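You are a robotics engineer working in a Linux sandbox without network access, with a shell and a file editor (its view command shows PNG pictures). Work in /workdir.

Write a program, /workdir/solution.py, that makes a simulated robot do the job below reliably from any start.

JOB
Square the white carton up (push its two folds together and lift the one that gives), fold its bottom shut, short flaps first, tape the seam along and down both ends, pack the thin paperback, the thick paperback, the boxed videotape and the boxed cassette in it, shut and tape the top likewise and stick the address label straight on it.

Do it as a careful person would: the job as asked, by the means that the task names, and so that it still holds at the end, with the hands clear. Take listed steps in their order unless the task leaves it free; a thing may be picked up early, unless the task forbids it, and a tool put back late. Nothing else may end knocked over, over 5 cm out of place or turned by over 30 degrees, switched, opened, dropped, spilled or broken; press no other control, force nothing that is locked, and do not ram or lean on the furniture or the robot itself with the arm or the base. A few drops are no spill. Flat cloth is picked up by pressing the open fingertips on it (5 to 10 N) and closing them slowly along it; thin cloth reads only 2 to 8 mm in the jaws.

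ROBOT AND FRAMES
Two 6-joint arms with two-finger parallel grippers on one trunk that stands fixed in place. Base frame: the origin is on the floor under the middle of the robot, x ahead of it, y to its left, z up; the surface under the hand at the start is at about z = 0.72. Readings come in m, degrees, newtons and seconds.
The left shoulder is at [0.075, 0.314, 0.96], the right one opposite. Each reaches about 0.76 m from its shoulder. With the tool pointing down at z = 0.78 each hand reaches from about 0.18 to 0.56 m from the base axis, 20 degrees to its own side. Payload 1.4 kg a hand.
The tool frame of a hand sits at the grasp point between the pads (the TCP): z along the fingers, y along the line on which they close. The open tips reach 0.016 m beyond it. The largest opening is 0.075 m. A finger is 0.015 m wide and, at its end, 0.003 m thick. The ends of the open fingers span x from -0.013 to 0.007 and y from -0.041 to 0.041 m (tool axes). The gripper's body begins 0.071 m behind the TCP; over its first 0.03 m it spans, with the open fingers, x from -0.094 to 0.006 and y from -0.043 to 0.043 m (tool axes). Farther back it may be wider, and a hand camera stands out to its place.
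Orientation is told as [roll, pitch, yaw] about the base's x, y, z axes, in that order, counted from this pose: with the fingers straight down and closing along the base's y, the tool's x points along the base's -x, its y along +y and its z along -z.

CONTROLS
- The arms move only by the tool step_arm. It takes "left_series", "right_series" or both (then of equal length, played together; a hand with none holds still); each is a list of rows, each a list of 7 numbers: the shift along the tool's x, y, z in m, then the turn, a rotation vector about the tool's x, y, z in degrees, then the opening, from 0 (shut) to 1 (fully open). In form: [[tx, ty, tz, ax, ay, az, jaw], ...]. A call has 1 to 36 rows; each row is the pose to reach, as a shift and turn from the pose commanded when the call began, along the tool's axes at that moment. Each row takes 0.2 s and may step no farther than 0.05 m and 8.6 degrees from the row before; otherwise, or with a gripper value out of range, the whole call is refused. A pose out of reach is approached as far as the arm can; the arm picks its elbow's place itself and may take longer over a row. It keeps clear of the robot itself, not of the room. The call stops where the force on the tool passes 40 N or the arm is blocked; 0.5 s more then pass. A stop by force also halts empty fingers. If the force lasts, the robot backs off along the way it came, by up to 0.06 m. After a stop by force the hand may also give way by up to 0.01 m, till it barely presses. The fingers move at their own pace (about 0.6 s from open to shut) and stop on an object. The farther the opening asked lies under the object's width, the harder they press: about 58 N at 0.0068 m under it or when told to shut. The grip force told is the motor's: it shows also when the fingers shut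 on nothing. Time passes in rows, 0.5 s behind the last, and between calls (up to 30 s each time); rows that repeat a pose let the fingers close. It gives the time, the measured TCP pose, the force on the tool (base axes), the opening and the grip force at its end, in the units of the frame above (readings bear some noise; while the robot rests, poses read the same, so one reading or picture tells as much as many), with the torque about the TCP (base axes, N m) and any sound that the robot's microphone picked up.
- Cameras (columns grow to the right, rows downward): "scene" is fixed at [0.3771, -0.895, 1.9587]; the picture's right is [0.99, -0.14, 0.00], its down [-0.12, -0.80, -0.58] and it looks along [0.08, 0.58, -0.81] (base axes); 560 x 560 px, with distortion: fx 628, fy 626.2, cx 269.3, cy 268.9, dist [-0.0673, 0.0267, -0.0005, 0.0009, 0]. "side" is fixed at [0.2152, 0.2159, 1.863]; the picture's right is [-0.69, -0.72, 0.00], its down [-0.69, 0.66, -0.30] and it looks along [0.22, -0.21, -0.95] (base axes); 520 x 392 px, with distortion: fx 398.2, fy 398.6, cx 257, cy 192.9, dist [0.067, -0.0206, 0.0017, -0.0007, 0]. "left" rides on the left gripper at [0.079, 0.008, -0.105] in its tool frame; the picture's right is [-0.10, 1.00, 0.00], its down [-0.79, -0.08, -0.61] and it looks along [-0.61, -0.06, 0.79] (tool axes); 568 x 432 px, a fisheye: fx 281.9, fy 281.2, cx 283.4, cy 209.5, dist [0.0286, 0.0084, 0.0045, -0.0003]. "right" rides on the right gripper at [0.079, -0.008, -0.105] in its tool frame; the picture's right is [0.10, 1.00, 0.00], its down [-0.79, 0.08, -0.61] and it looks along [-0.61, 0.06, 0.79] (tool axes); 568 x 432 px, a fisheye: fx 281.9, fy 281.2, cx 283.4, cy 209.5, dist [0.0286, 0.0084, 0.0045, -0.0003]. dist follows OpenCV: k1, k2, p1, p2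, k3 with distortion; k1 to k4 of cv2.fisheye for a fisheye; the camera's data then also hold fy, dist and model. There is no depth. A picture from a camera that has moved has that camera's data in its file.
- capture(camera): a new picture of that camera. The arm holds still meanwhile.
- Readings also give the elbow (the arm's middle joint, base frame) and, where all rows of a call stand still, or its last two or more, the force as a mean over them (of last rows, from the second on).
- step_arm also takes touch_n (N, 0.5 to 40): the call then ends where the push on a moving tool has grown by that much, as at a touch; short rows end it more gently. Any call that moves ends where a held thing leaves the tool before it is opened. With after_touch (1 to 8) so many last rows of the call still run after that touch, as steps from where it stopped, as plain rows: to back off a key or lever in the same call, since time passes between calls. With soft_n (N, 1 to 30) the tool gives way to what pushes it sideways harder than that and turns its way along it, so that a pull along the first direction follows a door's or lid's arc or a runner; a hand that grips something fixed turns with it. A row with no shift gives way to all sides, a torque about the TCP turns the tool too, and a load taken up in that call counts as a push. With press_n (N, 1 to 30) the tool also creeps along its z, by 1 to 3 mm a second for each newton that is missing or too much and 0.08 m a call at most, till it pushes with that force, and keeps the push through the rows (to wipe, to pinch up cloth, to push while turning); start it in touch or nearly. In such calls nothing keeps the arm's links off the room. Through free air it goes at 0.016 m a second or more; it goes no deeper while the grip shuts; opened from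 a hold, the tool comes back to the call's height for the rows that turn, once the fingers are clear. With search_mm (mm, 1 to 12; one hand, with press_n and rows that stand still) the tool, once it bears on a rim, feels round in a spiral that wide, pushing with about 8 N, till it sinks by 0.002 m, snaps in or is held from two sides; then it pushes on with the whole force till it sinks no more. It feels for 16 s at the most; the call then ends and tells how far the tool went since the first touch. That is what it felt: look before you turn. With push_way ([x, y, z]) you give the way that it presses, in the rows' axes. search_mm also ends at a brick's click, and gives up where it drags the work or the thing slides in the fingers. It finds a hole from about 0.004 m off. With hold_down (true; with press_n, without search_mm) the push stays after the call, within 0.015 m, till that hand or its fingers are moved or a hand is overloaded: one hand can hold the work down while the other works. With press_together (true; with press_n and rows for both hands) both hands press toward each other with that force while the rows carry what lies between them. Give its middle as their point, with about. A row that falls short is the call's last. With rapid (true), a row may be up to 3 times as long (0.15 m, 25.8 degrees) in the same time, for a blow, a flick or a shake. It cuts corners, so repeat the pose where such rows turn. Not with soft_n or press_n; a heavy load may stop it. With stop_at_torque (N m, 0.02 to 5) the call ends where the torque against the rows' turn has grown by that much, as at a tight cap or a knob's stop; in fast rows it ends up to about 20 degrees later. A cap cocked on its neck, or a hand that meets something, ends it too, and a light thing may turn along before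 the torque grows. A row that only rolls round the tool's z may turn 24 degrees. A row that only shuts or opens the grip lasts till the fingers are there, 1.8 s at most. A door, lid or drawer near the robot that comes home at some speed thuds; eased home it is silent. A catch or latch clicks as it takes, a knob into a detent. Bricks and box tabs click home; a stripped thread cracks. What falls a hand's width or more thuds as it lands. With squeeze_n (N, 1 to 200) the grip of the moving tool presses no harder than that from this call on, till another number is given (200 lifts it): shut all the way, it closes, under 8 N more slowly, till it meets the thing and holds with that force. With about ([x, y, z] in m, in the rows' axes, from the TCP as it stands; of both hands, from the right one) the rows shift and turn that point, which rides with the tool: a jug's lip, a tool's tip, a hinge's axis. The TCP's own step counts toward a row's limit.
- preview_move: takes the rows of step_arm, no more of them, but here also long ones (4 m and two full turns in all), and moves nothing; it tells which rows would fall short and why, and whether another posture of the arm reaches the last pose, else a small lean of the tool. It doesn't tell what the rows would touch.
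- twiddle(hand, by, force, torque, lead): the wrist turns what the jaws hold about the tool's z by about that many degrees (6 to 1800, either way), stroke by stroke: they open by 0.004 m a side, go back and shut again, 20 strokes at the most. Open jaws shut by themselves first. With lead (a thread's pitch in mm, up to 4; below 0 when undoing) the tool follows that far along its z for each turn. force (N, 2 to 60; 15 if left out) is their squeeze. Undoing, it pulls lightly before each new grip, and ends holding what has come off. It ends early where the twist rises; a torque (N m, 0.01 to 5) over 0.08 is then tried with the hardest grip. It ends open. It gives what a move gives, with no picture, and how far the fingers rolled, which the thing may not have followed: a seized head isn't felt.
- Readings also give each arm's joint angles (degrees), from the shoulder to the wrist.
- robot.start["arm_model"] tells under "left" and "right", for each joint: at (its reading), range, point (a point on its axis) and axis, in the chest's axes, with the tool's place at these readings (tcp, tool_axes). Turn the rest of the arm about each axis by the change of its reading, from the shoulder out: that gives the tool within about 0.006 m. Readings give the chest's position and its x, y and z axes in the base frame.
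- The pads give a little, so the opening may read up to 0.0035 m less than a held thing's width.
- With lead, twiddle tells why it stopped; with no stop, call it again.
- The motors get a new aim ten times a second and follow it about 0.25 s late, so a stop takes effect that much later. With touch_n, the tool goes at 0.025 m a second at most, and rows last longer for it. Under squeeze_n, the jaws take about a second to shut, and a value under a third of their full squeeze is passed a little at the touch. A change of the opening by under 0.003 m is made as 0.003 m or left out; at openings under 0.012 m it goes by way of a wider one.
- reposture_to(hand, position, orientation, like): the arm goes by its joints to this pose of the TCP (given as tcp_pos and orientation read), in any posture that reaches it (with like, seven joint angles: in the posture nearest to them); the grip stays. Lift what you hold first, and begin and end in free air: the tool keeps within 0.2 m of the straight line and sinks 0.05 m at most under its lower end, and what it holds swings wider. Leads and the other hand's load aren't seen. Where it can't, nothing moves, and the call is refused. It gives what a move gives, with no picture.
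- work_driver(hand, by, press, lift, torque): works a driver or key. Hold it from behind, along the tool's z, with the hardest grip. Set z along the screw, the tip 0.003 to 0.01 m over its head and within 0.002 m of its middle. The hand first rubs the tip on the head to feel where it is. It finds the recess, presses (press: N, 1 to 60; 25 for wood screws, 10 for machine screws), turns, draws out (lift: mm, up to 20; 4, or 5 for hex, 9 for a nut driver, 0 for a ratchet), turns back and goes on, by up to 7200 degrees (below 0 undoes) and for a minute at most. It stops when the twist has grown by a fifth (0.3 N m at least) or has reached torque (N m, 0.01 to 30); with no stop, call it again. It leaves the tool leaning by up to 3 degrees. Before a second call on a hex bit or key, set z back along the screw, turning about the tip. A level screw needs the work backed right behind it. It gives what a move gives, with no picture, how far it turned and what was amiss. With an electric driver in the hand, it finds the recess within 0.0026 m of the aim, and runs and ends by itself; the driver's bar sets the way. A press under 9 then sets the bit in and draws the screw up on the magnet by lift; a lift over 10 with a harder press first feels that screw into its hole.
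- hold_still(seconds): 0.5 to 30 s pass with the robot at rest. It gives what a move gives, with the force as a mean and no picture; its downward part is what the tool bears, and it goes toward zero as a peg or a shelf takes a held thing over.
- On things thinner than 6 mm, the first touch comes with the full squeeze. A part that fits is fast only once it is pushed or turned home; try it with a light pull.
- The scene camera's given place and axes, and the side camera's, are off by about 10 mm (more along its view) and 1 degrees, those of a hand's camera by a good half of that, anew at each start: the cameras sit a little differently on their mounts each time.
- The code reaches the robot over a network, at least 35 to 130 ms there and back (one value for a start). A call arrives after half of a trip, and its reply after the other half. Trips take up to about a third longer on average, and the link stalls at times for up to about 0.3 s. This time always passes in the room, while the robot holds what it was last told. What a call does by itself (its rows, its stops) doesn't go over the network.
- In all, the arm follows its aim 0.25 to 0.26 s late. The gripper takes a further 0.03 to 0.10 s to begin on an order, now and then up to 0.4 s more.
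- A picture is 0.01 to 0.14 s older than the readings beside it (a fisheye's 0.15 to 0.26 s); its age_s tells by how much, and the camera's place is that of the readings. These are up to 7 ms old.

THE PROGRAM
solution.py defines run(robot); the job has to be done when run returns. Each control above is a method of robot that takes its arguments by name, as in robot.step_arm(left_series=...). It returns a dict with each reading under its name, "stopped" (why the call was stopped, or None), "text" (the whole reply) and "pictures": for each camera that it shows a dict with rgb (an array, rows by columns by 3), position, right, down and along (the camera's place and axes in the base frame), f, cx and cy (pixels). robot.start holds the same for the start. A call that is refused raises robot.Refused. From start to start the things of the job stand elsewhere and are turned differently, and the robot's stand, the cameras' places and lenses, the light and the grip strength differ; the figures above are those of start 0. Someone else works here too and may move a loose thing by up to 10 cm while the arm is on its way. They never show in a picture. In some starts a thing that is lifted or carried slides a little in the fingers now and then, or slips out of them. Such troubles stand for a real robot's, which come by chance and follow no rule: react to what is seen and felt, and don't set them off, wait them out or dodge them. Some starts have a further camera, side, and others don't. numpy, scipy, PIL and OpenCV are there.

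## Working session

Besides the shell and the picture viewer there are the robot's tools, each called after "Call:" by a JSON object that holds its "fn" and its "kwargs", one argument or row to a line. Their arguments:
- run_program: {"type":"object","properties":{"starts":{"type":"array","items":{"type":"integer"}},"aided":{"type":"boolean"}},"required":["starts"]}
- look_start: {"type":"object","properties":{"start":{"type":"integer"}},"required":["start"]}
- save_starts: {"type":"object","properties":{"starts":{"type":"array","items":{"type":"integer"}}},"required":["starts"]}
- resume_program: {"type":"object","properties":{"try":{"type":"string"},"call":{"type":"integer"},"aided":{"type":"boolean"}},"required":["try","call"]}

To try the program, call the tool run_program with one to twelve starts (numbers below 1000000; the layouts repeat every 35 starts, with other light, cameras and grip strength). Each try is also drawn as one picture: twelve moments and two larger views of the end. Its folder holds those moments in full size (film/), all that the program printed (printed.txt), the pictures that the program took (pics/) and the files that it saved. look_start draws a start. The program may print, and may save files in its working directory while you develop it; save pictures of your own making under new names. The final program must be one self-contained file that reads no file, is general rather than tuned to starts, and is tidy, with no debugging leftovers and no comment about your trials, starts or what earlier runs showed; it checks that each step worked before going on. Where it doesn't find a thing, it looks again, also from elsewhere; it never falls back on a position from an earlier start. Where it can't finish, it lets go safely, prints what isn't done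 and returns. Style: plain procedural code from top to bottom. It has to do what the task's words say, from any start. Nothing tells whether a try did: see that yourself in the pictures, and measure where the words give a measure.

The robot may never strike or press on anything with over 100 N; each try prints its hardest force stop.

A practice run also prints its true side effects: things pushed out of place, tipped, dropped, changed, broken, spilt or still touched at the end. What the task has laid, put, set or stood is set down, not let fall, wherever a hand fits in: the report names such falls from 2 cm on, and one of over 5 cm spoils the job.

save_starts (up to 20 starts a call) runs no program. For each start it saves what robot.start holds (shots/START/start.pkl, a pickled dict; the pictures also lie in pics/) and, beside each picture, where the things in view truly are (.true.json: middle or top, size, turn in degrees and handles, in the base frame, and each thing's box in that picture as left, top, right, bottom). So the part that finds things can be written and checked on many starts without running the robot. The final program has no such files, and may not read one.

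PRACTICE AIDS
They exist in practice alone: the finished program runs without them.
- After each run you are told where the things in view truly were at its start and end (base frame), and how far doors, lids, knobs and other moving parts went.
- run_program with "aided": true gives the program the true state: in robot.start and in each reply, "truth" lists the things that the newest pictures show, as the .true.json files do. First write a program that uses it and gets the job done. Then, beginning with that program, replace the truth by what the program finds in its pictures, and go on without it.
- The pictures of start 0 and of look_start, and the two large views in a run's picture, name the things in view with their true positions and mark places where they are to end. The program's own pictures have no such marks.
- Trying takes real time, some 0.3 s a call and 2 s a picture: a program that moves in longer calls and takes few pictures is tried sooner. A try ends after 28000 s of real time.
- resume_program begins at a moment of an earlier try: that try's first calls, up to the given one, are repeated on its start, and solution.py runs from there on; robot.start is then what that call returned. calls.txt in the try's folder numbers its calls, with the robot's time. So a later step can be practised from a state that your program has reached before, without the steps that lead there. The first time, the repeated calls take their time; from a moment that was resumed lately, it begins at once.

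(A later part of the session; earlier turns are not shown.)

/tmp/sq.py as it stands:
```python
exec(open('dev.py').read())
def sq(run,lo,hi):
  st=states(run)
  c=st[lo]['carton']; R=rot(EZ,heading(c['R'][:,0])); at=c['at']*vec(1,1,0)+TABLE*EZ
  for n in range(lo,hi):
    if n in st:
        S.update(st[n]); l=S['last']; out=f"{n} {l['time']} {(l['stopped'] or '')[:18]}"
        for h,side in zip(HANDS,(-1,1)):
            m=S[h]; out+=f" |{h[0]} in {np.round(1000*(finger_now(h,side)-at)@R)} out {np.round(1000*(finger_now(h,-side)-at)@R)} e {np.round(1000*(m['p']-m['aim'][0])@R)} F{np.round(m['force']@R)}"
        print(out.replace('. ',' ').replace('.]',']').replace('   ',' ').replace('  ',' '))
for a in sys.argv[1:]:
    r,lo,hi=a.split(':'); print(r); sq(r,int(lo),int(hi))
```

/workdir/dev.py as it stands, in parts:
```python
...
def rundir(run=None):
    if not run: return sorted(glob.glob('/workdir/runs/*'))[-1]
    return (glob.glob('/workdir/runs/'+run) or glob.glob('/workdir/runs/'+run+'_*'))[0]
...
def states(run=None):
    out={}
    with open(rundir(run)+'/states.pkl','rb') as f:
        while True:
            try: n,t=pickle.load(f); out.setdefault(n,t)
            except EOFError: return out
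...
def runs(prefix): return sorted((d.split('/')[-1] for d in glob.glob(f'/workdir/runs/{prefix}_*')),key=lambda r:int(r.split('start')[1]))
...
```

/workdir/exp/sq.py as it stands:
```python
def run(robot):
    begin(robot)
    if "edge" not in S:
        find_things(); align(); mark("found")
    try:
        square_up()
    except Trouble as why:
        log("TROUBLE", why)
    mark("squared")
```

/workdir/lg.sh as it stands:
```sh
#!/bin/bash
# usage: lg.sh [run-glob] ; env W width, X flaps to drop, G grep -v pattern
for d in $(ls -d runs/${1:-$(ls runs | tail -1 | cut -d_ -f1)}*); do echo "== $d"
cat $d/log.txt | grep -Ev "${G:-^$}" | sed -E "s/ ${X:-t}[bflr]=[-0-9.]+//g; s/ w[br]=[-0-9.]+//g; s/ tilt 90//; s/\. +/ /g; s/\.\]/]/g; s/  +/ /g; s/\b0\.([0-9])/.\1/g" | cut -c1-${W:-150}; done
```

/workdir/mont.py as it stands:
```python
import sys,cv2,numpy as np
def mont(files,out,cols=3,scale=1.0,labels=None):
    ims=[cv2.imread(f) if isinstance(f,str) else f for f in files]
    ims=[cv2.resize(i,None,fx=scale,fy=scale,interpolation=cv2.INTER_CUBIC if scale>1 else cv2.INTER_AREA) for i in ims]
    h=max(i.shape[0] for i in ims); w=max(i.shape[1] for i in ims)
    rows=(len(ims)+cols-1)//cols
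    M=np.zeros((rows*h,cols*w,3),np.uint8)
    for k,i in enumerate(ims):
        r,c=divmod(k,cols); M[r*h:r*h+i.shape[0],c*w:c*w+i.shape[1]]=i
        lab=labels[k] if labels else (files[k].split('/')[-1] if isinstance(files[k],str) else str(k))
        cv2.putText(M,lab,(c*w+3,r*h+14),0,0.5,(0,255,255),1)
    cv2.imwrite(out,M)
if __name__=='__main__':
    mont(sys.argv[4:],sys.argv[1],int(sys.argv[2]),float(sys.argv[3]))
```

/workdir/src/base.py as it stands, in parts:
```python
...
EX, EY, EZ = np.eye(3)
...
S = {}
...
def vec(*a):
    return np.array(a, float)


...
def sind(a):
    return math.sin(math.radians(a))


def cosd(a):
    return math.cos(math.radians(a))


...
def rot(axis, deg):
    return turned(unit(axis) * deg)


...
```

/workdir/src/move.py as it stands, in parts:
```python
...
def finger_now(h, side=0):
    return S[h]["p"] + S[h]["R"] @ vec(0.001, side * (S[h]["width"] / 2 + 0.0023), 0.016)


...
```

```bash
cd /workdir && cat sq.py; sed -n 78,92p runs/106_start65/calls.txt; grep -h "square \[" runs/10[56]_*/log.txt; cat > /tmp/t.py <<'E'
exec(open('dev.py').read())
for run in ('106_start65',):
    st=states(run)
    for n in range(78,92):
        s=st[n]; S.update(s)
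        T=s['truth']
        c=T.get('white carton',{}); w=T.get('white carton left wall',{}) 
        out=f"{n} t={s['last']['time']} C={c.get('centre')} yaw={c.get('yaw')} tilt={c.get('tilt')} fresh={c.get('fresh')} wl={w.get('now')}"
        for h,side in (('left',-1),('right',1)):
            out+=f" | {h[0]} {np.round(finger_now(h,side)*1000)} F{np.round(s[h]['force'])} w{s[h]['width']}"
        print(out)
E
python3 /tmp/t.py
```

```text
exec(open('/workdir/dev.py').read())
def trace(run,lo,hi):
    T=states(run); print('==',run)
    for n in range(lo,hi+1):
        if n not in T: continue
        S.clear(); S.update(T[n]); at,yaw=flat_spot(); R=rot(EZ,yaw); out=f"{n}"
        if n==lo: print('at',at,yaw)
        if n>lo and T[n]['last']['time']==T[n-1]['last']['time']: continue
        for h,side in (('left',-1),('right',1)):
            m=S[h]; aim=m['aim'][0]+m['aim'][1]@vec(0.001,side*(m['jaw']*0.0375+0.0023),0.016)
            f=lambda v:' '.join(f"{x:.0f}" for x in v)
            out+=f" | {f(1000*(finger_now(h,side)-at)@R)} o{1000*(finger_now(h,-side)-at)[2]:.0f} aim {f(1000*(aim-at)@R)} r {f(rotvec(m['R']@m['aim'][1].T)@R)} F {f(m['force']@R)} w{1000*m['width']:.0f}"
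        print(out,'STOP' if S['last']['stopped'] else '')
    print('q',np.round(S['left']['q']),np.round(S['right']['q']))
if __name__=='__main__':
    for a in sys.argv[1:]:
        run,lo,hi=a.split(':'); trace(run,int(lo),int(hi))
78 111.5 s step_arm
79 112.3 s step_arm
80 113.6 s step_arm
81 114.5 s step_arm
82 117.5 s step_arm
83 120.1 s step_arm
84 121.5 s step_arm
85 123.9 s step_arm
86 126.5 s step_arm
87 137.1 s hold_still
88 139.8 s step_arm
89 141.0 s step_arm
90 144.4 s step_arm
91 147.8 s step_arm
92 147.8 s capture
   square [  7.4 -12.9  15.4] [-0.3  2.6  0.5] 0.2286
   square [  0.6 -11.6  12.6] [-2.1  3.3  1. ] 0.2371
   square [  4.  -11.7  11.5] [-4.5  3.2  1.2] 0.229
   square [ 14.  -13.2  19.9] [-3.2  7.1  1.8] 0.2217
   square [  1.7 -13.1  12.3] [-1.7  3.2  1. ] 0.2349
   square [ -1.6 -10.6  10.8] [-1.   2.2  1.5] 0.2389
   square [  5.2 -15.6  19.6] [-1.1  2.1  1. ] 0.2229
   square [-5.2 -7.4 10.5] [-6.2  6.7  1.2] 0.2395
   square [ -3.8 -12.8  12.3] [-3.6  3.   0.7] 0.236
   square [ -2.2 -11.   10.9] [-1.1  2.3  1.1] 0.2369
   square [ -7.6 -14.2  14.2] [-5.2  5.3 -0.5] 0.2324
   square [ 1.9 -9.6 11.3] [-1.6  4.2  1.3] 0.2409
   square [-8.2 -7.3 11.2] [-1.1  2.8 -1.2] 0.2357
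   square [  2.5 -11.8  13.6] [-2.4  4.7  1. ] 0.2328
   square [ -3.6 -11.4  13.6] [-2.8  4.7  1.6] 0.2362
   square [ -7.1 -13.2  12.8] [-8.3  6.8 -0.1] 0.2374
   square [  3.4 -13.7  12.3] [-2.7  3.3  1. ] 0.2378
   square [  2.4 -12.6  15. ] [-6.6  3.   1.2] 0.2314
   square [ -5.1 -11.6  15. ] [-7.6  9.   0.6] 0.2312
   square [ -5.6 -14.7  14.2] [-4.7  3.7  1.2] 0.2316
   square [ -5.  -12.5  12.8] [-1.2  2.7  0.1] 0.2392
   square [  1.5 -12.7  13.3] [-6.   1.2  1.6] 0.225
78 t=111.5 C=[0.489, -0.053, 0.722] yaw=-100.0 tilt=0 fresh=True wl=2.0 | l [485.  58. 721.] F[-6.  5.  2.] w0.0 | r [ 388. -299.  727.] F[-1. -2.  6.] w0.0148
79 t=112.3 C=[0.489, -0.054, 0.722] yaw=-100.0 tilt=0 fresh=True wl=2.0 | l [486.  58. 720.] F[-1.  5.  2.] w0.0 | r [ 388. -299.  727.] F[-1. -2.  5.] w0.0146
80 t=113.6 C=[0.52, -0.068, 0.722] yaw=-104.0 tilt=0 fresh=True wl=2.0 | l [484.  55. 722.] F[2. 0. 6.] w0.0059 | r [ 387. -300.  727.] F[-4. -3.  7.] w0.0149
81 t=114.5 C=[0.52, -0.068, 0.722] yaw=-104.0 tilt=0 fresh=True wl=2.0 | l [483.  53. 721.] F[-3. 12.  3.] w0.0052 | r [ 388. -301.  726.] F[-3. -6.  5.] w0.0146
82 t=117.5 C=[0.523, -0.07, 0.722] yaw=-104.0 tilt=0 fresh=True wl=40.5 | l [483.  56. 722.] F[ 3. 10. -2.] w0.005 | r [ 399. -268.  816.] F[ -2. -10.   3.] w0.0142
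83 t=120.1 C=[0.48, -0.219, 0.734] yaw=-105.0 tilt=5 fresh=True wl=103.6 | l [442. -92. 740.] F[-5.  5. -0.] w0.0058 | r [ 392. -277.  871.] F[ 1. -2. -3.] w0.0149
84 t=121.5 C=[0.485, -0.207, 0.726] yaw=-106.0 tilt=2 fresh=True wl=92.3 | l [451. -79. 729.] F[-5.  4.  1.] w0.0059 | r [ 387. -283.  866.] F[-4. -1.  0.] w0.0149
85 t=123.9 C=[0.506, -0.143, 0.722] yaw=-107.0 tilt=0 fresh=True wl=44.8 | l [466. -24. 938.] F[ 3. -1.  2.] w0.0059 | r [ 386. -285.  865.] F[-3.  1.  0.] w0.0149
86 t=126.5 C=[0.525, -0.128, 0.722] yaw=-115.0 tilt=0 fresh=True wl=33.9 | l [465. -22. 935.] F[ 5. -3.  2.] w0.0059 | r [ 408. -180.  813.] F[-5. -2.  1.] w0.0149
87 t=137.1 C=[0.525, -0.128, 0.722] yaw=-115.0 tilt=0 fresh=True wl=33.8 | l [463. -22. 936.] F[ 3. -2.  1.] w0.0059 | r [ 412. -180.  812.] F[-3. -1.  1.] w0.0149
88 t=139.8 C=[0.525, -0.128, 0.722] yaw=-115.0 tilt=0 fresh=True wl=33.8 | l [463. -22. 936.] F[ 1. -2. -1.] w0.0059 | r [ 392. -292.  870.] F[ 5. -0. -0.] w0.0149
89 t=141.0 C=[0.525, -0.128, 0.722] yaw=-115.0 tilt=0 fresh=True wl=33.8 | l [463. -22. 936.] F[ 2. -1. -0.] w0.0059 | r [ 388. -312.  929.] F[ 1.  1. -1.] w0.0149
90 t=144.4 C=[0.525, -0.128, 0.722] yaw=-115.0 tilt=0 fresh=True wl=33.8 | l [299. 189. 985.] F[ 1. -0.  2.] w0.0059 | r [ 384. -311.  931.] F[-0. -0. -0.] w0.0149
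91 t=147.8 C=[0.525, -0.128, 0.722] yaw=-115.0 tilt=0 fresh=True wl=33.8 | l [300. 190. 984.] F[ 3. -1.  2.] w0.0059 | r [ 296. -186.  985.] F[3. 0. 2.] w0.0149
```

View /workdir/runs/106_start65/film.png

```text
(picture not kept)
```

```bash
cd /workdir && cat > /tmp/t.py <<'E'
exec(open('dev.py').read())
import re
for run in runs('105')+runs('106'):
    st=states(run)
    calls=open(rundir(run)+'/calls.txt').read().split('\n')
    k=[int(l.split()[0]) for l in calls if 'hold_still' in l][0]
    out=run[4:]+' '
    for n in (k-5,k-4,k-3,k-2,k-1):
        s=st[n]; S.update(s)
        T=s['truth']
        c=T.get('white carton',{}); w=T.get('white carton left wall',{}); b=T.get('white carton back wall',{})
        yaw=c['yaw']; R=rot(EZ,yaw); sh=w['now']
        # top right fold from the front wall's middle
        C=vec(*c['centre']); tl=c['tilt']
        Rt=R@rot(EY,tl)
        fold=C+Rt@vec(0.11+0.0035*math.tan(math.radians(sh/2))*0+0.15*cosd(sh),0,0.002+0.15*sind(sh))
        f=lambda v:' '.join(f"{x:3.0f}" for x in v)
        out+=f"| {sh:3.0f} t{tl} [{f(1000*(finger_now('right',1)-fold)@R)}] F{f((s['right']['force']@R)[::2])} "
    print(out)
E
python3 /tmp/t.py
```

```text
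start16 |  42 t0 [ -3 -48  -1] F  8   1 | 107 t5 [ -4 -45   4] F  3  -0 |  99 t0 [ -3 -45   2] F -1   3 |  99 t0 [ -3 -45   2] F -1   4 | 135 t0 [ -3 -48  -2] F  8  29 
start22 |  42 t0 [ -0 -37  -3] F 12   4 | 106 t5 [ -3 -34   1] F  2  -2 |  99 t0 [ -1 -37  -0] F  1   4 |  99 t0 [ -0 -37  -0] F -0   4 | 135 t0 [ -3 -44  -1] F 11  30 
start24 |  41 t0 [ -2 -40  -3] F 12   4 | 108 t4 [ -3 -38   2] F  2   0 | 102 t0 [ -2 -40   1] F -0   4 | 102 t0 [ -2 -39   1] F  0   4 | 135 t0 [ -5 -62  -4] F  7  19 
start25 |  38 t0 [ -6 -59  -1] F 14   3 | 112 t6 [ -6 -54   4] F  6   1 | 103 t0 [ -5 -57   2] F  2   5 | 103 t0 [ -5 -57   2] F -1   4 | 135 t0 [ -6 -65   1] F  7  26 
start31 |  41 t1 [  1 -46  -0] F 11   4 | 106 t5 [  0 -44   1] F  2  -2 |  98 t0 [  0 -46   1] F  0   4 |  98 t0 [  0 -46   1] F -1   4 | 135 t0 [ -1 -49  -1] F 12  32 
start43 |  41 t0 [ -0 -58  -2] F 12   4 | 104 t4 [  0 -55   1] F  3  -2 |  98 t0 [ -1 -58   0] F  0   5 |  98 t0 [ -1 -58   0] F -1   6 | 135 t0 [ -3 -73  -4] F 10  23 
start45 |  40 t1 [ -1 -12   0] F 12   4 | 111 t7 [ -1 -11   1] F  3   2 | 103 t0 [ -1  -9   1] F -2   3 | 103 t0 [ -1  -8   0] F -1   4 | 135 t0 [ -4 -24   0] F 10  29 
start61 |  41 t0 [ -1   3  -3] F 13   4 | 104 t4 [ -2   3  -1] F  2   0 |  97 t0 [ -2   3   1] F  1   8 |  97 t0 [ -2   2   0] F  1   8 | 135 t0 [ -3  -2  -2] F 10  28 
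start62 |  41 t0 [  0 -55  -2] F 12   3 | 106 t5 [ -2 -49   4] F  2  -1 |  99 t0 [  2 -51   2] F -2   7 |  99 t0 [  2 -51   2] F -1   6 | 135 t0 [ -4 -53   2] F  9  24 
start63 |  42 t0 [  1 -52  -3] F 11   3 | 105 t5 [ -1 -51   2] F  2  -2 |  99 t0 [  1 -53  -1] F -1   5 |  99 t0 [  1 -52  -1] F -1   5 | 135 t0 [ -1 -73  -4] F  8  22 
start65 |  40 t0 [ -2 -73  -5] F 10   3 | 104 t5 [ -8 -70  -4] F  2  -3 |  92 t2 [ -9 -73  -8] F  2   0 |  45 t0 [-45 -73  35] F  0   0 |  34 t0 [-138 -84   5] F  4   1 
start66 |  42 t0 [  3 -40  -2] F 11   4 | 104 t4 [  2 -38   1] F  2  -2 |  97 t0 [  2 -41   0] F -0   3 |  97 t0 [  2 -41   0] F  1   3 | 135 t0 [ -1 -50  -1] F 10  27 
start67 |  42 t1 [  1  -9   1] F 12   3 | 105 t5 [  1  -9   3] F  4  -2 |  98 t0 [  0  -8   4] F -1   6 |  98 t0 [  0  -8   3] F  1   7 | 135 t0 [ -0 -16   2] F 10  25 
start68 |  41 t1 [ -4 -43   1] F 12   5 | 108 t6 [ -6 -43   4] F  2  -2 |  99 t0 [ -3 -45   2] F  0   6 |  99 t0 [ -3 -44   2] F  0   6 | 135 t0 [ -4 -64  -2] F  9  26 
start69 |  43 t1 [  1 -16   2] F  9   2 | 105 t5 [  1 -14   2] F  1  -2 |  98 t0 [  1 -13   2] F  1   4 |  98 t0 [  1 -13   2] F  1   5 | 135 t0 [ -0 -24   2] F  1   6 
start70 |  42 t1 [  5 -13   2] F 11   2 | 106 t5 [  6 -12   2] F  2  -2 | 100 t0 [  5 -11   3] F -1   6 | 100 t0 [  5 -12   3] F  0   5 | 135 t0 [  3 -14   2] F 10  26 
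start71 |  41 t0 [  5 -57  -0] F 10   2 | 105 t4 [  4 -57   3] F  2  -2 |  97 t0 [  3 -60   2] F  1   6 |  97 t0 [  4 -59   2] F  0   6 | 135 t0 [  4 -69  -4] F 10  30 
start72 |  40 t0 [ -2  -1  -6] F 11   2 | 108 t5 [ -4  -2  -2] F  2   2 | 101 t0 [ -2  -1  -2] F -0   6 | 101 t0 [ -2  -1  -2] F  0   6 | 135 t0 [ -4  -5  -0] F  9  23 
start73 |  40 t0 [  0  -8  -0] F 12   5 | 107 t6 [ -2 -11   3] F  3  -2 | 100 t0 [ -1 -10   3] F -0   4 |  99 t0 [ -0 -10   2] F -1   4 | 135 t0 [ -1 -17  -1] F 13  36 
start74 |  42 t0 [ -0  -1   0] F 12   4 | 107 t5 [ -0  -1   2] F  3  -0 |  99 t0 [  0  -0   2] F -2   5 |  99 t0 [  1  -0   2] F -2   5 | 135 t0 [ -0  -7  -1] F 10  25 
start75 |  42 t0 [  3  -3  -1] F 10   3 | 105 t4 [  3  -4   0] F  3  -2 |  97 t0 [  3  -0   1] F  1   5 |  97 t0 [  2  -1   2] F  0   4 | 135 t0 [  0  -3   1] F  8  25 
start76 |  41 t0 [ -1  -3  -2] F 11   5 | 109 t5 [ -1  -7   1] F  2  -0 | 102 t0 [ -0  -4   1] F  0   7 | 102 t0 [ -0  -4   1] F -1   6 | 135 t0 [ -3 -11   3] F  9  23 
```

```bash
cd /workdir && grep -E "   in |landed|fit|T " runs/106_start65/log.txt | sed -E 's/ +/ /g; s/\[ /[/g' | cut -c1-60 | paste - - - | cut -c1-170 | head -70
```

```text
 landed -2.2 -1.8 6.7 6.5 (16, 8)	 in [-0.1 0. -3.4 391.3] [-0. -2.]	 in [0.9 2.4 -2.1 392.3] [-0. -4.]
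 in [-0.1 3.9 -1.2 391.2] [-0. -4.]	 in [0.4 4.7 1. 388.7] [-0. -2.]	 in [0.8 3.9 0.9 385.7] [0. -1.]
 in [1.1 3.3 1.7 383.1] [-1. -1.]	 in [1. 2.1 2.7 383. ] [-0. -0.]	 in [-0.2 0.2 2.8 381.7] [-1. 2.]
 in [-0.1 -1.7 0.4 381.9] [-0. 2.]	 in [0.4 -2. 0.5 379.3] [-1. 2.]	 in [1.1 -2.4 0.6 377. ] [-0. 2.]
 in [-0. -2.8 -0.9 372.9] [-3. 2.]	 in [0.5 -2.1 0.1 370.4] [-1. 2.]	 in [3. -2.2 -0.1 370. ] [-4. 3.]
 in [5.7 -2.1 -0.8 369.7] [-3. 2.]	 in [8.8 -1.6 -1.7 369.9] [-5. 2.]	 T 40 t=117.5: C[0.523, -0.07, 0.722] yaw -104.0 tilt 0; bb=
 fit [0.5012 -0.1834 0.7615] -114.3859 34.0785 0.8539	 T after t=147.8: C[0.525, -0.128, 0.722] yaw -115.0 tilt 0;	 landed -2.2 70.9 4.6 1.8 (16, 0)
 in [1. 0. 3.5 370.5] [-1. 2.]	 in [1.1 -2.5 0. 371.2] [-0. 3.]	 in [2.3 -2.5 0.8 369.3] [-1. 2.]
 in [2.1 -3.1 -0.1 366.4] [-1. 2.]	 in [0.6 -3. -0.8 362.1] [-1. 2.]	 in [1.8 -2.4 -0.4 360.2] [-2. 1.]
 in [0.3 -2.2 -0.4 355.8] [-1. 1.]	 in [1.3 -1.9 1.2 353.6] [-1. 1.]	 in [1.7 -2.8 1.3 353.9] [-1. 2.]
 in [0.3 -3.7 0.4 352.8] [-1. 2.]	 in [1.5 -4. 0. 351.1] [-3. 3.]	 in [0.6 -4. -0.5 347.3] [-2. 2.]
 in [3.8 -3.7 -1.4 347.7] [-2. 2.]	 in [2.4 -2.7 -1.5 346.4] [-1. 0.]	 in [2.4 -1.6 -1.7 346.4] [-2. 0.]
 in [2.5 -0.5 -3.1 346.8] [0. -2.]	 in [2.4 1.7 -2.5 346.6] [-0. -3.]	 in [2.5 3.4 -2.2 346.5] [0. -4.]
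 in [2.3 4.9 0.6 345.8] [-2. -2.]	 in [4.5 4.5 -1. 345.3] [-2. -2.]	 in [7.1 5.2 -1.3 345. ] [-2. -2.]
 in [7. 6.1 0.6 344.5] [-2. -2.]	 fit [0.4984 -0.194 0.7704] -113.0944 40.5784 0.9081	 T after t=195.6: C[0.519, -0.142, 0.722] yaw -113.0 tilt 0;
 landed -2.9 82.8 5.7 1.0 (16, 8)	 in [-0.3 0. 0.5 361.3] [-0. 0.]	 in [-0.4 -0.4 2.6 357.8] [-0. 1.]
 in [-0.5 -2.2 2.7 357.6] [-0. 2.]	 in [-0.4 -4. -1.5 358.8] [-2. 2.]	 in [-1.7 -3. -0.6 357.3] [-1. 1.]
 in [-0.5 -2.6 -0.7 355.6] [-1. 0.]	 in [-0.6 -2.1 -1.7 352.8] [0. -0.]	 in [-0.5 -0.9 -2.2 353.1] [0. -0.]
 in [-0.6 0.6 -2. 352.9] [-1. -1.]	 in [-0.7 2. -1. 352.6] [0. -2.]	 in [1.1 2.7 -1.8 351.6] [-1. -2.]
 in [0.2 3.9 -1.3 350.6] [0. -2.]	 in [0.1 4.9 -1. 350.5] [-0. -3.]	 in [3.2 5.6 -1.9 350.7] [-1. -3.]
 in [3.1 6.9 -1.2 350.7] [-2. -4.]	 in [4.4 7.8 1. 349.1] [-2. -3.]	 in [5.5 7. 2.7 347.1] [-2. -2.]
 in [4.9 5.1 6.4 345.6] [-2. 1.]	 in [3.7 0.7 2.7 345.4] [-1. 1.]	 in [2.6 -1.2 -1.1 345.2] [-1. 2.]
 in [4.9 -0.4 0.2 344.1] [-3. 2.]	 in [5.9 -0.6 0.4 342.5] [-1. 0.]	 in [8.1 -0.9 -0.4 342.1] [-4. 3.]
 T 40 t=238.2: C[0.504, -0.182, 0.722] yaw -111.0 tilt 0; bb	 fit [0.4933 -0.219 0.7802] -110.0339 51.9834 0.926	 T after t=247.5: C[0.508, -0.177, 0.722] yaw -111.0 tilt
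 landed -2.4 105.5 7.1 1.6 (16, 8)	 in [-0.2 0. -2.1 347.1] [-1. -1.]	 in [-0.4 1.4 -1.1 346.6] [1. -1.]
 in [2.7 2.2 -2. 346.9] [1. -3.]	 in [1.6 3.6 -3.1 346.2] [1. -3.]	 in [1.1 5.8 0.6 344.6] [1. -2.]
 in [2.2 5.3 2. 342.3] [-1. -1.]	 in [0.4 3.9 4.6 339.8] [-2. 0.]	 in [-0.5 0.7 2.3 339.7] [0. 1.]
 in [-0.6 -0.9 1.7 339.7] [-0. 1.]	 in [-0.6 -2.1 0.9 340. ] [-1. 1.]	 in [-0.8 -2.8 1.3 336.9] [-2. 2.]
 in [-0.7 -3.7 -0.7 337.6] [-3. 2.]	 in [0.2 -3.2 -0.2 335.4] [-3. 2.]	 in [3.8 -3.1 -1.4 336.4] [-4. 3.]
 in [2.8 -2. -1.1 335.4] [-4. 2.]	 in [3.8 -1.3 -1.1 333.8] [-5. 1.]	 in [4.4 -0.5 0.8 330.9] [-5. 1.]
 in [7. -1. -2.3 331.5] [-1. 2.]	 in [5.8 0.6 -2.3 330.5] [-2. 0.]	 in [6.2 2.2 -2.5 330.8] [1. -2.]
 in [6.2 4. -3.1 331.1] [-0. -3.]	 in [6.3 6.1 -2.6 331. ] [-1. -4.]	 in [6.4 8. -1. 330.6] [-1. -4.]
 in [5.8 8.7 -0.6 327.3] [-1. -4.]	 fit [0.4946 -0.2276 0.7794] -106.8837 52.1287 0.8538	 T after t=297.2: C[0.506, -0.184, 0.722] yaw -108.0 tilt 0;
 landed -2.6 106.1 7.0 1.8 (16, 16)	 in [-1. 0. -1.7 345.9] [-1. -0.]	 in [-1.4 1.2 -0.1 345. ] [-2. 0.]
 in [0.2 1.2 0.7 343.4] [-3. 1.]	 in [-0.6 0.8 2.8 339.2] [-3. 2.]	 in [-0.3 -1.2 0.9 340. ] [-2. 2.]
 in [-1.4 -1.8 1.3 336.1] [-2. 2.]	 in [-1.2 -2.7 0.8 336.4] [-2. 3.]	 in [1.4 -3.3 0.2 336.3] [-5. 4.]
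 in [2.8 -3.4 -0.3 334.9] [-5. 3.]	 in [2.8 -3.2 -0.5 332.4] [-6. 3.]	 in [5. -2.9 -1.9 332.4] [-6. 3.]
 in [4.5 -1.6 -0.3 331.4] [-5. 1.]	 in [4.2 -1.4 -1. 329.6] [-6. 2.]	 in [4.4 -0.7 -1.4 327.2] [-5. 0.]
 in [4.2 0.2 0.4 326.4] [-4. 2.]	 in [7.9 -0. -4.3 328.6] [-1. 1.]	 in [7.9 3. -4.6 328.8] [-2. -2.]
 in [7.2 6.3 -3.3 327.9] [-0. -3.]	 in [7.1 8.6 -2.8 327.7] [0. -3.]	 in [7.1 10.5 0.6 326.4] [2. -4.]
 in [6.6 10.1 4.2 322.2] [-4. -0.]	 in [6.4 7.1 4.1 322. ] [-6. 1.]	 in [5.3 4.2 2.6 321.5] [-4. 2.]
 fit [0.4952 -0.2377 0.7809] -101.4637 52.5588 0.8523	 T after t=346.4: C[0.503, -0.194, 0.722] yaw -102.0 tilt 0;	
```

```bash
cd /workdir && G="      in|see gun" W=200 ./lg.sh 106_start71 | sed -n '/mark stand the carton on its bottom/,$p' | cut -c1-165 | head -130; cat src/pack.py
```

```text
#### mark stand the carton on its bottom call 359 t 555.3
 find rack [.484 .4 ] 28.0 .57
 bring 0 1.0
 gripped thin paperback .0199 [ 1 -2 -2] [-0 -0 0]
 in hand .8671
 in hand .8533
 [over] t=580.5 n=384 at [451 -32 786] az 131.7 sh 91 fl [2 7 3 5] seen .85 | err [2 1 1] -.4 | b90 l90 r90
 I over n=384: thin [-11 -20 293] y1 t90
 held [-10 -23 294] 16
#### mark over call 384 t 580.5
 L 385 want [ -5 -20 289] err [-3 -3 1] [-.3 1.4 .7] F [-6 -1 2] w .0195
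 L 386 want [ -7 -20 227] err [3 2 3] [ .8 -.6 -.2] F [ 4 1 -2] w .0195
 L 387 want [ -9 -20 182] err [ 3 1 -1] [ .5 -.6 .2] F [-0 -0 1] w .0195
 L 388 want [-10 -20 148] err [ 2 3 -1] [-.1 -.6 -.3] F [11 2 -3] w .0195
 L 389 want [-10 -20 114] err [-2 1 -1] [ .2 -.1 -0 ] F [11 2 -3] w .0195
 L 390 want [-10 -20 62] err [-4 -3 4] [.1 .5 .1] F [0 0 0] w .0195
 L 391 want [-10 -30 60] err [ 3 1 -2] [-.3 -.4 -.1] F [-4 -1 -0] w .0195
 L 392 want [-10 -30 52] err [-2 -0 5] [-.4 .2 -.1] F [3 2 1] w .0195
 I off n=396: thin [-12 -29 55] y-9 t90
#### mark pack the thin paperback call 396 t 598.1
 bring 0 1.0
 gripped thick paperback .0296 [-0 -0 0] [-0 -0 0]
 in hand .8966
 in hand .7311
 [over] t=620.6 n=417 at [451 -33 786] az 131.8 sh 91 fl [3 6 3 4] seen .95 | err [ 1 1 -0] -.3 | b90 l90 r90
 I over n=417: thick [ -7 11 294] y1 t90
 held [ -5 12 292] 16
#### mark over call 417 t 620.6
 L 418 want [ -4 12 290] err [-1 -0 1] [-.2 1.3 -.2] F [ 8 2 -7] w .0296
 L 419 want [ -6 12 229] err [7 0 2] [ .8 -1.1 -.1] F [-1 -1 1] w .0296
 L 420 want [ -7 12 183] err [-2 1 2] [ .1 -.1 .2] F [ 7 -0 -5] w .0296
 L 421 want [ -8 12 149] err [1 1 2] [ .1 -0 .1] F [ 0 -0 -1] w .0296
 L 422 want [ -8 12 115] err [ 1 1 -1] [ .3 -.2 .3] F [ 1 -0 0] w .0296
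 L 423 want [-8 12 63] err [-1 0 2] [ .2 -0 -0 ] F [ 0 -0 -1] w .0296
 L 424 want [ -8 -30 61] err [-5 2 -0] [-.2 .5 .5] F [11 3 -2] w .0296
 L 425 want [ -8 -30 53] err [-1 2 4] [-.1 .2 .3] F [-6 -0 7] w .0296
 I off n=429: thin [-12 -53 55] y-18 t90 thick [-11 -28 56] y-20 t90
#### mark pack the thick paperback call 429 t 639.4
 find rack [.486 .401] 27.2 .44
 bring 0 1.0
 gripped boxed videotape .0265 [-0 1 -1] [ 0 -1 -0]
 in hand .8714
 in hand .5332
 slid .548 [-5 1 -2] [-0 2 0]
 [over] t=665.6 n=454 at [452 -32 786] az 131.8 sh 91 fl [3 5 2 5] seen .94 | err [ 1 -0 0] -.3 | b90 l90 r90
 I over n=454: boxed [ -5 18 294] y6 t89
 held [ -6 17 295] 17
#### mark over call 454 t 665.6
 L 455 want [ -1 18 290] err [-5 -1 5] [-.1 2.2 .9] F [-1 -0 1] w .0265
 L 456 want [ -2 18 227] err [5 1 1] [ .4 -1.4 .1] F [10 2 -7] w .0265
 L 457 want [ -2 18 182] err [ 4 -0 -0] [ .5 -1.1 -.2] F [11 2 -5] w .0265
 L 458 want [ -2 18 147] err [-0 2 -1] [ .1 -.1 -.3] F [10 1 -4] w .0265
 L 459 want [ -2 18 112] err [-2 2 1] [ .2 .4 -.2] F [ 4 1 -1] w .0265
 L 460 want [-2 18 60] err [-1 0 1] [ 0 .2 -.1] F [10 2 -2] w .0265
 L 461 want [-2 -8 58] err [-5 3 2] [.3 .7 .4] F [2 2 1] w .0265
 L 462 want [-2 -8 50] err [-7 5 7] [ .7 1.4 -.2] F [3 4 5] w .0265
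 I off n=466: thin [-13 -61 55] y-20 t90 thick [-12 -35 56] y-19 t90 boxed [-9 -3 53] y-31 t90
#### mark pack the boxed videotape call 466 t 684.8
 bring 0 1.0
 gripped boxed cassette .0164 [ 2 0 -1] [-0 -0 -0]
 in hand .8634
 in hand .8184
 [over] t=706.9 n=487 at [455 -32 786] az 133.0 sh 91 fl [3 3 1 4] seen .90 | err [ 2 -0 0] -.1 | b90 l90
 I over n=487: boxed [-18 40 259] y-36 t101
 held [-19 39 260] 13
#### mark over call 487 t 706.9
 L 488 want [-22 40 263] err [ 3 -1 -2] [-.3 -.8 .4] F [-1 1 -1] w .0164
 L 489 want [-32 40 204] err [ 1 -1 3] [ .1 -0 .7] F [ 9 1 -2] w .0164
 L 490 want [-39 40 161] err [-0 -0 2] [.2 .2 .2] F [ 4 1 -1] w .0164
 L 491 want [-44 40 129] err [-1 -0 1] [-.1 .6 -.1] F [10 2 -1] w .0164
 L 492 want [-44 40 96] err [-4 -2 0] [-0 .8 -0 ] F [11 1 -1] w .0164
 L 493 want [-44 40 81] err [-0 1 4] [ .1 -.2 -.2] F [ 1 -0 2] w .0164
 L 494 want [-44 51 48] err [1 3 2] [ .3 -.2 -1 ] F [0 0 2] w .0164
 L 495 want [-44 51 48] err [ 1 4 -2] [ .6 0 -.6] F [-7 0 6] w .0164
 I off n=499: thin [-13 -57 55] y-13 t90 thick [-11 -32 56] y-15 t90 boxed [-8 -1 53] y-23 t90 boxed [-43 61 34] y0 t90
#### mark pack the boxed cassette call 499 t 724.5
 bring 0 1.0
 flap 0 .0027
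#### mark crease the near top flap call 514 t 745.0
 bring 0 1.0
 [creased 0] t=748.5 n=520 at [455 -31 787] az 133.7 sh 90 fl [23 1 2 4] seen .82 | err [ 1 -2 1] .7 | b-1 f1 l24 l90 r-1
 flap 2 .0027
 [creased 2] t=763.3 n=531 at [460 -33 787] az 132.8 sh 91 fl [22 1 22 4] seen .77 | err [ 1 -0 1] -.2 | b-1 f1 l24 l90 r24
 [bear] t=770.7 n=535 at [460 -33 787] az 132.5 sh 91 fl [100 0 24 3] seen .73 | err [1 0 1] -.6 | b-1 f1 l94 l90 r24
 l tip [62 -1 -5] err [-33 -5 56] rerr [-4 14 -1] F [-0 0 12] w .0
 [pressed] t=777.4 n=538 at [460 -33 787] az 132.7 sh 91 fl [100 0 110 3] seen .85 | err [ 1 -0 1] -.4 | b-1 f1 l94 l90 r94
 r tip [-40 4 -7] err [ 2 -17 26] rerr [-5 -1 1] F [ 7 8 25] w .0449
 [slid] t=780.2 n=541 at [459 -32 787] az 132.6 sh 90 fl [100 0 110 2] seen .84 | err [ 0 -0 1] -.5 | b-1 f1 l94 l90 r91
 r tip [-16 10 -4] err [-11 -7 2] rerr [-2 2 1] F [-3 -7 2] w .0749
 [plugged] t=786.8 n=547 at [460 -33 787] az 132.9 sh 90 fl [100 0 110 3] seen .95 | err [ 1 -0 1] -.2 | b-1 f1 l94 l90 r53
 r tip [ 5 21 -7] err [-1 -2 7] rerr [-1 -0 -0] F [-0 0 6] w .0749
 flap 3 .0027
 !! call 554 step_arm stopped in row 6 (left hand): the force on the tool passed its limit at 53 N (the readings are from after the stop); the commanded pose is now 
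 lean 67
 [78] t=801.0 n=556 at [460 -33 787] az 132.9 sh 90 fl [100 0 110 3] seen .95 | err [ 2 -20 1] -16.2 | b-1 f6 l68 l89 r54
 l tip [ 78 -28 57] err [0 0 0] rerr [0 0 0] F [-1 0 10] w .0215
#### mark fold the short top flaps call 558 t 820.1
 bring 0 -.0901
 carry [ .441 -.042 134.478 35.946 41.393 -.718 32.147 36.266 .164] -.0015
 [squeezed] t=842.9 n=569 at [467 -54 787] az 147.0 sh 91 fl [88 -1 88 36] seen .67 | err [-0 -1 1] -1.1 | b-1 f0 l56 l89 r53
 l tip [116 -3 -72] err [ 22 -9 -18] rerr [-4 -7 -2] F [ 1 1 -1] w .0
 r tip [-118 -5 -69] err [-28 -5 -3] rerr [-2 7 -0] F [ 0 4 -1] w .0
 [carried] t=857.4 n=577 at [437 -40 788] az 134.6 sh 90 fl [88 -1 88 33] seen .62 | err [ 1 -0 2] -.5 | b-1 f0 l56 l89 r53
 bring 1 .0216
 flap 1 .0027
 !! call 586 step_arm stopped in row 6 (left hand): the force on the tool passed its limit at 46 N (the readings are from after the stop); the commanded pose is now 
 lean 67
 [78] t=872.6 n=588 at [437 -40 788] az 134.6 sh 90 fl [88 0 88 33] seen .62 | err [50 31 1] 16.5 | b4 f0 l56 l90 r53
 l tip [76 14 54] err [0 0 0] rerr [0 0 0] F [ 0 -0 19] w .0226
#### mark fold the long top flaps call 590 t 891.8
#### mark parked call 590 t 891.8
 bring 0 -.0625
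 carry [ .443 -.039 128.089 39.151 25.791 -.079 35.418 30.822 -.201] .0164
 [squeezed] t=911.5 n=601 at [438 -22 788] az 95.7 sh 90 fl [88 47 88 29] seen .58 | err [-1 -1 2] -1.4 | b1 f0 l56 l90 r53
 l tip [114 12 -85] err [ 14 8 -25] rerr [ 4 -5 2] F [ 6 0 -0] w .0
 r tip [-114 2 -71] err [-17 -4 -9] rerr [-1 5 -2] F [-8 3 5] w .0
 [carried] t=927.9 n=609 at [441 -33 790] az 125.3 sh 90 fl [88 46 88 23] seen .54 | err [1 2 3] -1.8 | b1 f0 l56 l90 r53
 bring 1 .0152
 [creased] t=927.9 n=609 at [441 -33 790] az 125.3 sh 90 fl [88 46 88 23] seen .54 | err [1 2 3] -1.8 | b1 f0 l56 l90 r53
 flap 3 .0
 flap 3 .0027
 !! call 626 step_arm stopped in row 5 (left hand): the force on the tool passed its limit at 40 N (the readings are from after the stop); the commanded pose is now 
 lean 67
 [78] t=953.9 n=628 at [444 -32 788] az 124.6 sh 91 fl [88 45 88 1] seen .64 | err [ 5 -27 2] -11.5 | b1 f4 l56 l90 r54
 l tip [ 78 -27 57] err [0 0 0] rerr [0 0 0] F [-2 -0 18] w .0199
 !! call 630 step_arm stopped in row 3 (left hand): the force on the tool passed its limit at 40 N (the readings are from after the stop); the commanded pose is now 
 bring 0 .0194
 [creased] t=979.9 n=636 at [434 -60 789] az 137.4 sh 91 fl [88 39 88 39] seen .59 | err [ 2 -1 2] .3 | b1 f1 l56 l90 r53
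 [held] t=993.2 n=647 at [433 -61 787] az 136.8 sh 91 fl [90 89 90 85] seen .72 | err [ 2 -0 1] -.3 | b1 f1 l94 l90 r53
 l tip [54 -5 -6] err [-55 -2 50] rerr [-1 15 1] F [-1 0 16] w .0441


# ---------------------------------------------------------------- taking items from the rack

def item_balls(name):
    """Points round both faces of an item, from its middle."""
    ring = np.array([(x, y, z) for x in (-1, -0.5, 0, 0.5, 1) for y in (-1, 1) for z in (-1, -0.33, 0.33, 1) if 1 in (abs(x), abs(z))])
    return ring * ITEMS[name]["size"] / 2


def item_grip(name, lean, from_end, depth=None):
    """The left hand's pose in an item's frame: on its spine, leaning toward its far end."""
    length, _, height = ITEMS[name]["size"]
    R = axes((-sind(lean), 0, -cosd(lean)), x=EX)
    return vec(from_end - length / 2, 0, height / 2 - (depth or ITEMS[name]["depth"])) - R @ FINGER_END, R


def holding(pose, grip, jaw=0.0):
    return pose[0] + pose[1] @ grip[0], pose[1] @ grip[1], jaw


def held_pose(grip):
    R = S["left"]["R"] @ grip[1].T
    return S["left"]["p"] - R @ grip[0], R


def raised(pose, lift):
    return pose[0] + lift * EZ, pose[1]


def in_rack(name, rack, side=0):
    item = ITEMS[name]
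    return beside(rack, 0, item["slot"], RACK_FLOOR - TABLE + item["size"][2] / 2), rot(EZ, rack[1] + side)


def best_grip(name, racks, grips):
    """The side and the grip that suit an item at these places of the rack, and the degrees of room that they leave the joints."""
    def room(side, grip):
        return min(solve("left", *holding(raised(in_rack(name, rack, side), z), grip)[:2])[1] for rack in racks for z in (0, 0.03))
    return max(((side, grip, min(10.0, float(room(side, grip)))) for grip in grips for side in (0, 180)), key=lambda choice: choice[2])


def packing_grip(name, rack):
    return best_grip(name, [rack], [item_grip(name, lean, from_end) for lean, from_end in ((33, 0.028), (36, 0.025), (40, 0.021))])


def see_rack():
    """Finds the rack anew by the items that are still in it."""
    for _ in range(3):
        old = S["rack"]
        middle = np.mean([in_rack(name, old)[0] for name in S["racked"]], 0)
        cams = [view("left", middle + 0.03 * EZ, 0, 0.28)] + pictures()
        put_rack(spot_of("rack", cams, old[0], 0.12, old[1], 45, ["left"]))
        if np.linalg.norm(S["rack"][0] - old[0]) < 0.04:
            break


def grip_item(name, side, grip, wary=True):
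    """Grips an item in the rack, and gives the hand's pose in its frame; None if the item isn't there."""
    thick, hand, rack, pose = ITEMS[name]["size"][1], S["left"], S["rack"], in_rack(name, S["rack"], side)
    jaw = (thick + 0.02) / 0.075
    travel("left", holding((pose[0] + pose[1] @ vec(0.02, 0, 0.07), pose[1]), grip, jaw), rest=1)
    cams = pictures("left")
    if wary and has_moved("rack", rack, cams, 1.15):
        return None
    if (name, side) in S.setdefault("spines", {}):
        (at, _), likeness = recognise(cams[-1], name, S["spines"][name, side], [(pose[0], pose[1] @ rot(EZ, a)) for a in (-2, 0, 2)], 25)
        log("   along", name, np.round(1000 * (at - pose[0]) @ pose[1]), likeness)
        pose = pose[0] + (likeness > 0.55) * ((at - pose[0]) @ pose[1][:, 0]) * pose[1][:, 0], pose[1]
    else:
        S["spines"][name, side] = lettering(cams[-1], name, pose)
    go(left=[holding(raised(pose, z), grip, jaw) for z in (0.04, 0.025, 0.015, 0.008, 0.004)], step=0.015, rest=1)
    settle(times=6, left=holding(pose, grip, jaw))
    go(left=(None, None, 0), rest=2, squeeze_n=200)
    log("   gripped", name, hand["width"], np.round(1000 * (pose[1].T @ (hand["p"] - pose[0]) - grip[0])), np.round(rotvec(pose[1].T @ hand["R"] @ grip[1].T)))
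    if abs(hand["width"] - thick + 0.001) < 0.003:
        return (hand["p"] - pose[0]) @ pose[1] * vec(1, 0, 1), axes(hand["R"][:, 2] @ pose[1] * vec(1, 0, 1), x=EX)
    go(left=[(None, None, jaw)] * 2 + [holding(raised(pose, 0.07), grip, jaw)])
    return None


def place_for_rack(names, home):
    """The place nearest to its own at which the rack offers these items to the left hand."""
    things = obstacles("table", "rack", *ITEMS)
    for size, turn, pull in sorted((abs(pull) / 0.05 + (turn / 20) ** 2, turn, pull) for turn in range(-20, 21, 5) for pull in np.arange(-12, 13) / 100):
        spot = beside(home, 0, pull), home[1] + turn
        corners = np.array([(*beside(spot, x, y, 0.02), 0) for x in (-0.1, 0, 0.1) for y in (-0.1, 0, 0.1)])
        if all(packing_grip(name, spot)[2] > (7 if size else 3) for name in names) and (size == 0 or gap(corners, things) > 0.01):
            return spot
    return home


def move_rack(to, wary):
    """Drags the rack by the videotape."""
    name, start = "boxed videotape", S["rack"]
    side, grip, _ = best_grip(name, [start, to], [item_grip(name, lean, 0.095, 0.033) for lean in (15, 25, 5, 35, -5)])
    grip = grip_item(name, side, grip, wary)
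    if grip:
        first, last = held_pose(grip), in_rack(name, to, side)
        across = last[1][:, 1] * ((last[0] - first[0]) @ last[1][:, 1])
        force, twist, n = 5 * across / max(np.linalg.norm(across), 0.01), 0.0, 2 + int(np.linalg.norm(across) / 0.015)
        for k in range(1, n + 4):
            at, R = blend(first, last, min(1.0, k / n))
            go(left=leaning("left", holding((at + 0.005 * EZ, rot(EZ, twist) @ R), grip), force, at - 0.04 * EZ), step=0.008, turn=3, rest=1)
            now = held_pose(grip)
            lack, lag = (at - now[0]) @ R[:, 1], rotvec(R @ now[1].T)[2]
            force, twist = R[:, 1] * np.clip(force @ R[:, 1] + 200 * lack, -16, 16), np.clip(twist + 0.7 * lag, -14, 14)
            log("   drag", np.round(1000 * (at - now[0]) @ R), np.round(rotvec(R @ now[1].T) @ R), np.round(force, 1), twist, S["left"]["width"])
            if k >= n and abs(lack) < 0.004 and abs(lag) < 3:
                break
        pose = vec(*now[0][:2], first[0][2]), rot(EZ, heading(now[1][:, 0]))
        go(left=[holding(pose, grip, jaw) for jaw in (0, 0, 0.62, 0.62, 0.62)] + [holding(raised(pose, 0.07), grip, 0.62)], step=0.015)
        put_rack(to)
        S["rack moved"] = True
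    see_rack()
    ti("moved"); log(S["rack"], to)


def offer(names):
    """Brings the rack to where these items can be taken, as near to its own place as can be."""
    put_rack(S["rack"])
    see_rack()
    for k in range(4):
        if not S.get("rack moved"):
            S["rack's place"] = S["rack"]
        to = place_for_rack(names, S["rack's place"])
        near = np.linalg.norm(to[0] - S["rack"][0]) < 0.025 and abs(wrapped(to[1] - S["rack"][1])) < 12
        if near and all(packing_grip(name, S["rack"])[2] > 3 for name in names):
            return
        move_rack(to, k == 0)


def hold_item(name, grip):
    """Notes the left hand's pose in the frame of the item that it holds."""
    points = (item_balls(name) - grip[0]) @ grip[1]
    S["left"].update(load=[np.c_[points, np.zeros(len(points))]], weight=(ITEMS[name]["weight"], -grip[0] @ grip[1]), grip=grip)


def see_item(name):
    """Notes how far the held item has slid and tipped in the fingers, by its spine in the hand's camera."""
    cam, (at, R), tip, hand = unmasked(look("left")), held_pose(S["left"]["grip"]), finger_now("left"), S["left"]
    same = recognise(cam, name, S["held spine"], [(at, R)], 1)[1]
    log("   in hand", same)
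    if same < 0.7:
        poses = [(tip + R @ (rot(EY, pitch) @ ((at - tip) @ R) + z * EZ), R @ rot(EY, pitch)) for pitch in range(-6, 33, 2) for z in np.arange(-8, 3) / 500]
        pose, likeness = recognise(cam, name, S["held spine"], poses, 15)
        log("   slid", likeness, np.round(1000 * (pose[0] - at) @ R), np.round(rotvec(R.T @ pose[1])))
        if likeness > max(0.5, same + 0.15):
            hold_item(name, ((hand["p"] - pose[0]) @ pose[1], pose[1].T @ hand["R"]))


# ---------------------------------------------------------------- packing

OVER_FLAPS = HIGH + FLAP + 0.014


def in_carton(name, d, m, lift, pitch=0.0, tilt=0.0):
    """An item's pose with its lowest corner that far over the carton's floor."""
    R = rot(EX, tilt) @ rot(EY, pitch)
    return rim_at(d, m, CARD - HIGH + lift + np.abs(R[2]) @ ITEMS[name]["size"] / 2), S["carton"]["R"] @ R


def lead(poses, step=0.015):
    """Leads the held item through poses, and gives what it then lacks; that is added to later poses."""
    (shift, turn), grip = S["trim"], S["left"]["grip"]
    go(left=[holding((at + shift, turned(turn) @ R), grip) for at, R in poses], step=step, turn=5, rest=1)
    at, R = held_pose(grip)
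    S["trim"] = np.clip(shift + 0.6 * (poses[-1][0] - at), -0.015, 0.015), np.clip(turn + 0.6 * rotvec(poses[-1][1] @ R.T), -5, 5)
    Rc = S["carton"]["R"]
    log("   L", S["robot"].n, "want", np.round(1000 * (poses[-1][0] - rim_at(0, 0, CARD - HIGH)) @ Rc), "err", np.round(1000 * (at - poses[-1][0]) @ Rc), np.round(rotvec(R @ poses[-1][1].T) @ Rc, 1), "F", np.round(S["left"]["force"] @ Rc), "w", S["left"]["width"])
    return poses[-1][0] - at


def take_item(name):
    """Lifts an item out of the rack."""
    put_rack(S["rack"])
    for k in range(5):
        grip = grip_item(name, *packing_grip(name, S["rack"])[:2], k != 1)
        if grip:
            break
        see_rack()
    else:
        raise Trouble(f"the {name} is not gripped")
    pose = held_pose(grip)
    S["held spine"] = lettering(unmasked(look("left")), name, pose)
    hold_item(name, grip)
    S["slot"] = pose
    del S["room"][name]
    back = unit((S["left"]["shoulder"] - pose[0]) * vec(1, 1, 0)) @ pose[1][:, 0] * pose[1][:, 0]
    go(left=[holding(raised(pose, 0.04), grip), holding((pose[0] + 0.15 * EZ + 0.05 * back, pose[1]), grip)], step=0.02, rest=1)
    see_item(name)


def return_item():
    """Stands an item that is still held back in the rack."""
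    if S["left"]["load"]:
        travel("left", holding(raised(S["slot"], 0.15), S["left"]["grip"]))
        for lift in (0.035, 0.0):
            reach_to("left", holding(raised(S["slot"], lift), S["left"]["grip"]))
        let_go("left", 0.65, 0.08 * EZ)


def way_down(name, m, lifts, nudge=0.0):
    """Poses of the held item over the carton's floor, at which it and the hand keep equally clear of both ends."""
    (length, _, height), (at, R) = ITEMS[name]["size"], S["left"]["grip"]
    balls = np.vstack([hand_balls(0.3), WRIST])
    x, _, z = (at + balls[:, :3] @ R.T).T
    low = z + height / 2 < HIGH + 0.055
    d = nudge - (min(-length / 2, (x - balls[:, 3])[low].min()) + max(length / 2, (x + balls[:, 3])[low].max())) / 2
    pitch = 47 - heading(-R[::-2, 2])
    return [in_carton(name, np.interp(z, (0.09, OVER_FLAPS), (d, d / 2)), m, z, np.interp(z, (0.06, OVER_FLAPS), (0, pitch)), ITEMS[name]["lane"][4]) for z in lifts]


def pack_next():
    """Stands the next item in the carton beside the others, and shoves them up to the far wall with it."""
    name, hand = S["racked"][0], S["left"]
    first, last, low, end, _ = ITEMS[name]["lane"]
    if len(S["racked"]) % 2 == 0:
        offer(S["racked"][:2])
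    bring(WORK, 0.02, 7)
    take_item(name)
    for nudge in (0, -0.006, 0.006, 0):
        for _ in range(3):
            travel("left", holding(way_down(name, first, [OVER_FLAPS])[0], hand["grip"]), rest=1)
            if watch("right"):
                break
        see_item(name)
        check("over"); ti("over", [name], 1); log("      held", np.round(1000 * (held_pose(hand["grip"])[0] - rim_at(0, 0, CARD - HIGH)) @ S["carton"]["R"]), round(rotvec(S["carton"]["R"].T @ held_pose(hand["grip"])[1])[1])); mark("over")
        S["trim"] = np.zeros(3), np.zeros(3)
        lead(way_down(name, first, [OVER_FLAPS], nudge))
        if all(lead(way_down(name, first, lifts, nudge))[2] > -0.016 for lifts in ([0.16], [0.12], [0.09], [0.06], [low])):
            break
        height = (held_pose(hand["grip"])[0] - rim_at(0, 0, CARD - HIGH))[2] - ITEMS[name]["size"][2] / 2
        go(left=[holding(pose, hand["grip"]) for pose in way_down(name, first, np.linspace(height, OVER_FLAPS, 6), nudge)], step=0.015)
    else:
        raise Trouble(f"the {name} doesn't go into the carton")
    lead(way_down(name, last, (low, max(end, 0.006)), nudge), 0.006)
    lead(way_down(name, last, [end], nudge), 0.006)
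    jaw = (ITEMS[name]["size"][1] + 0.01) / 0.075
    let_go("left", jaw)
    S["racked"].remove(name)
    go(left=[holding(pose, hand["grip"], jaw) for pose in way_down(name, last, (0.03, 0.06), nudge) + way_down(name, last / 2, (0.11, 0.16))], step=0.015)
    snap(); ti("off", [n for n in ITEMS if n not in S["racked"]], 1)
```

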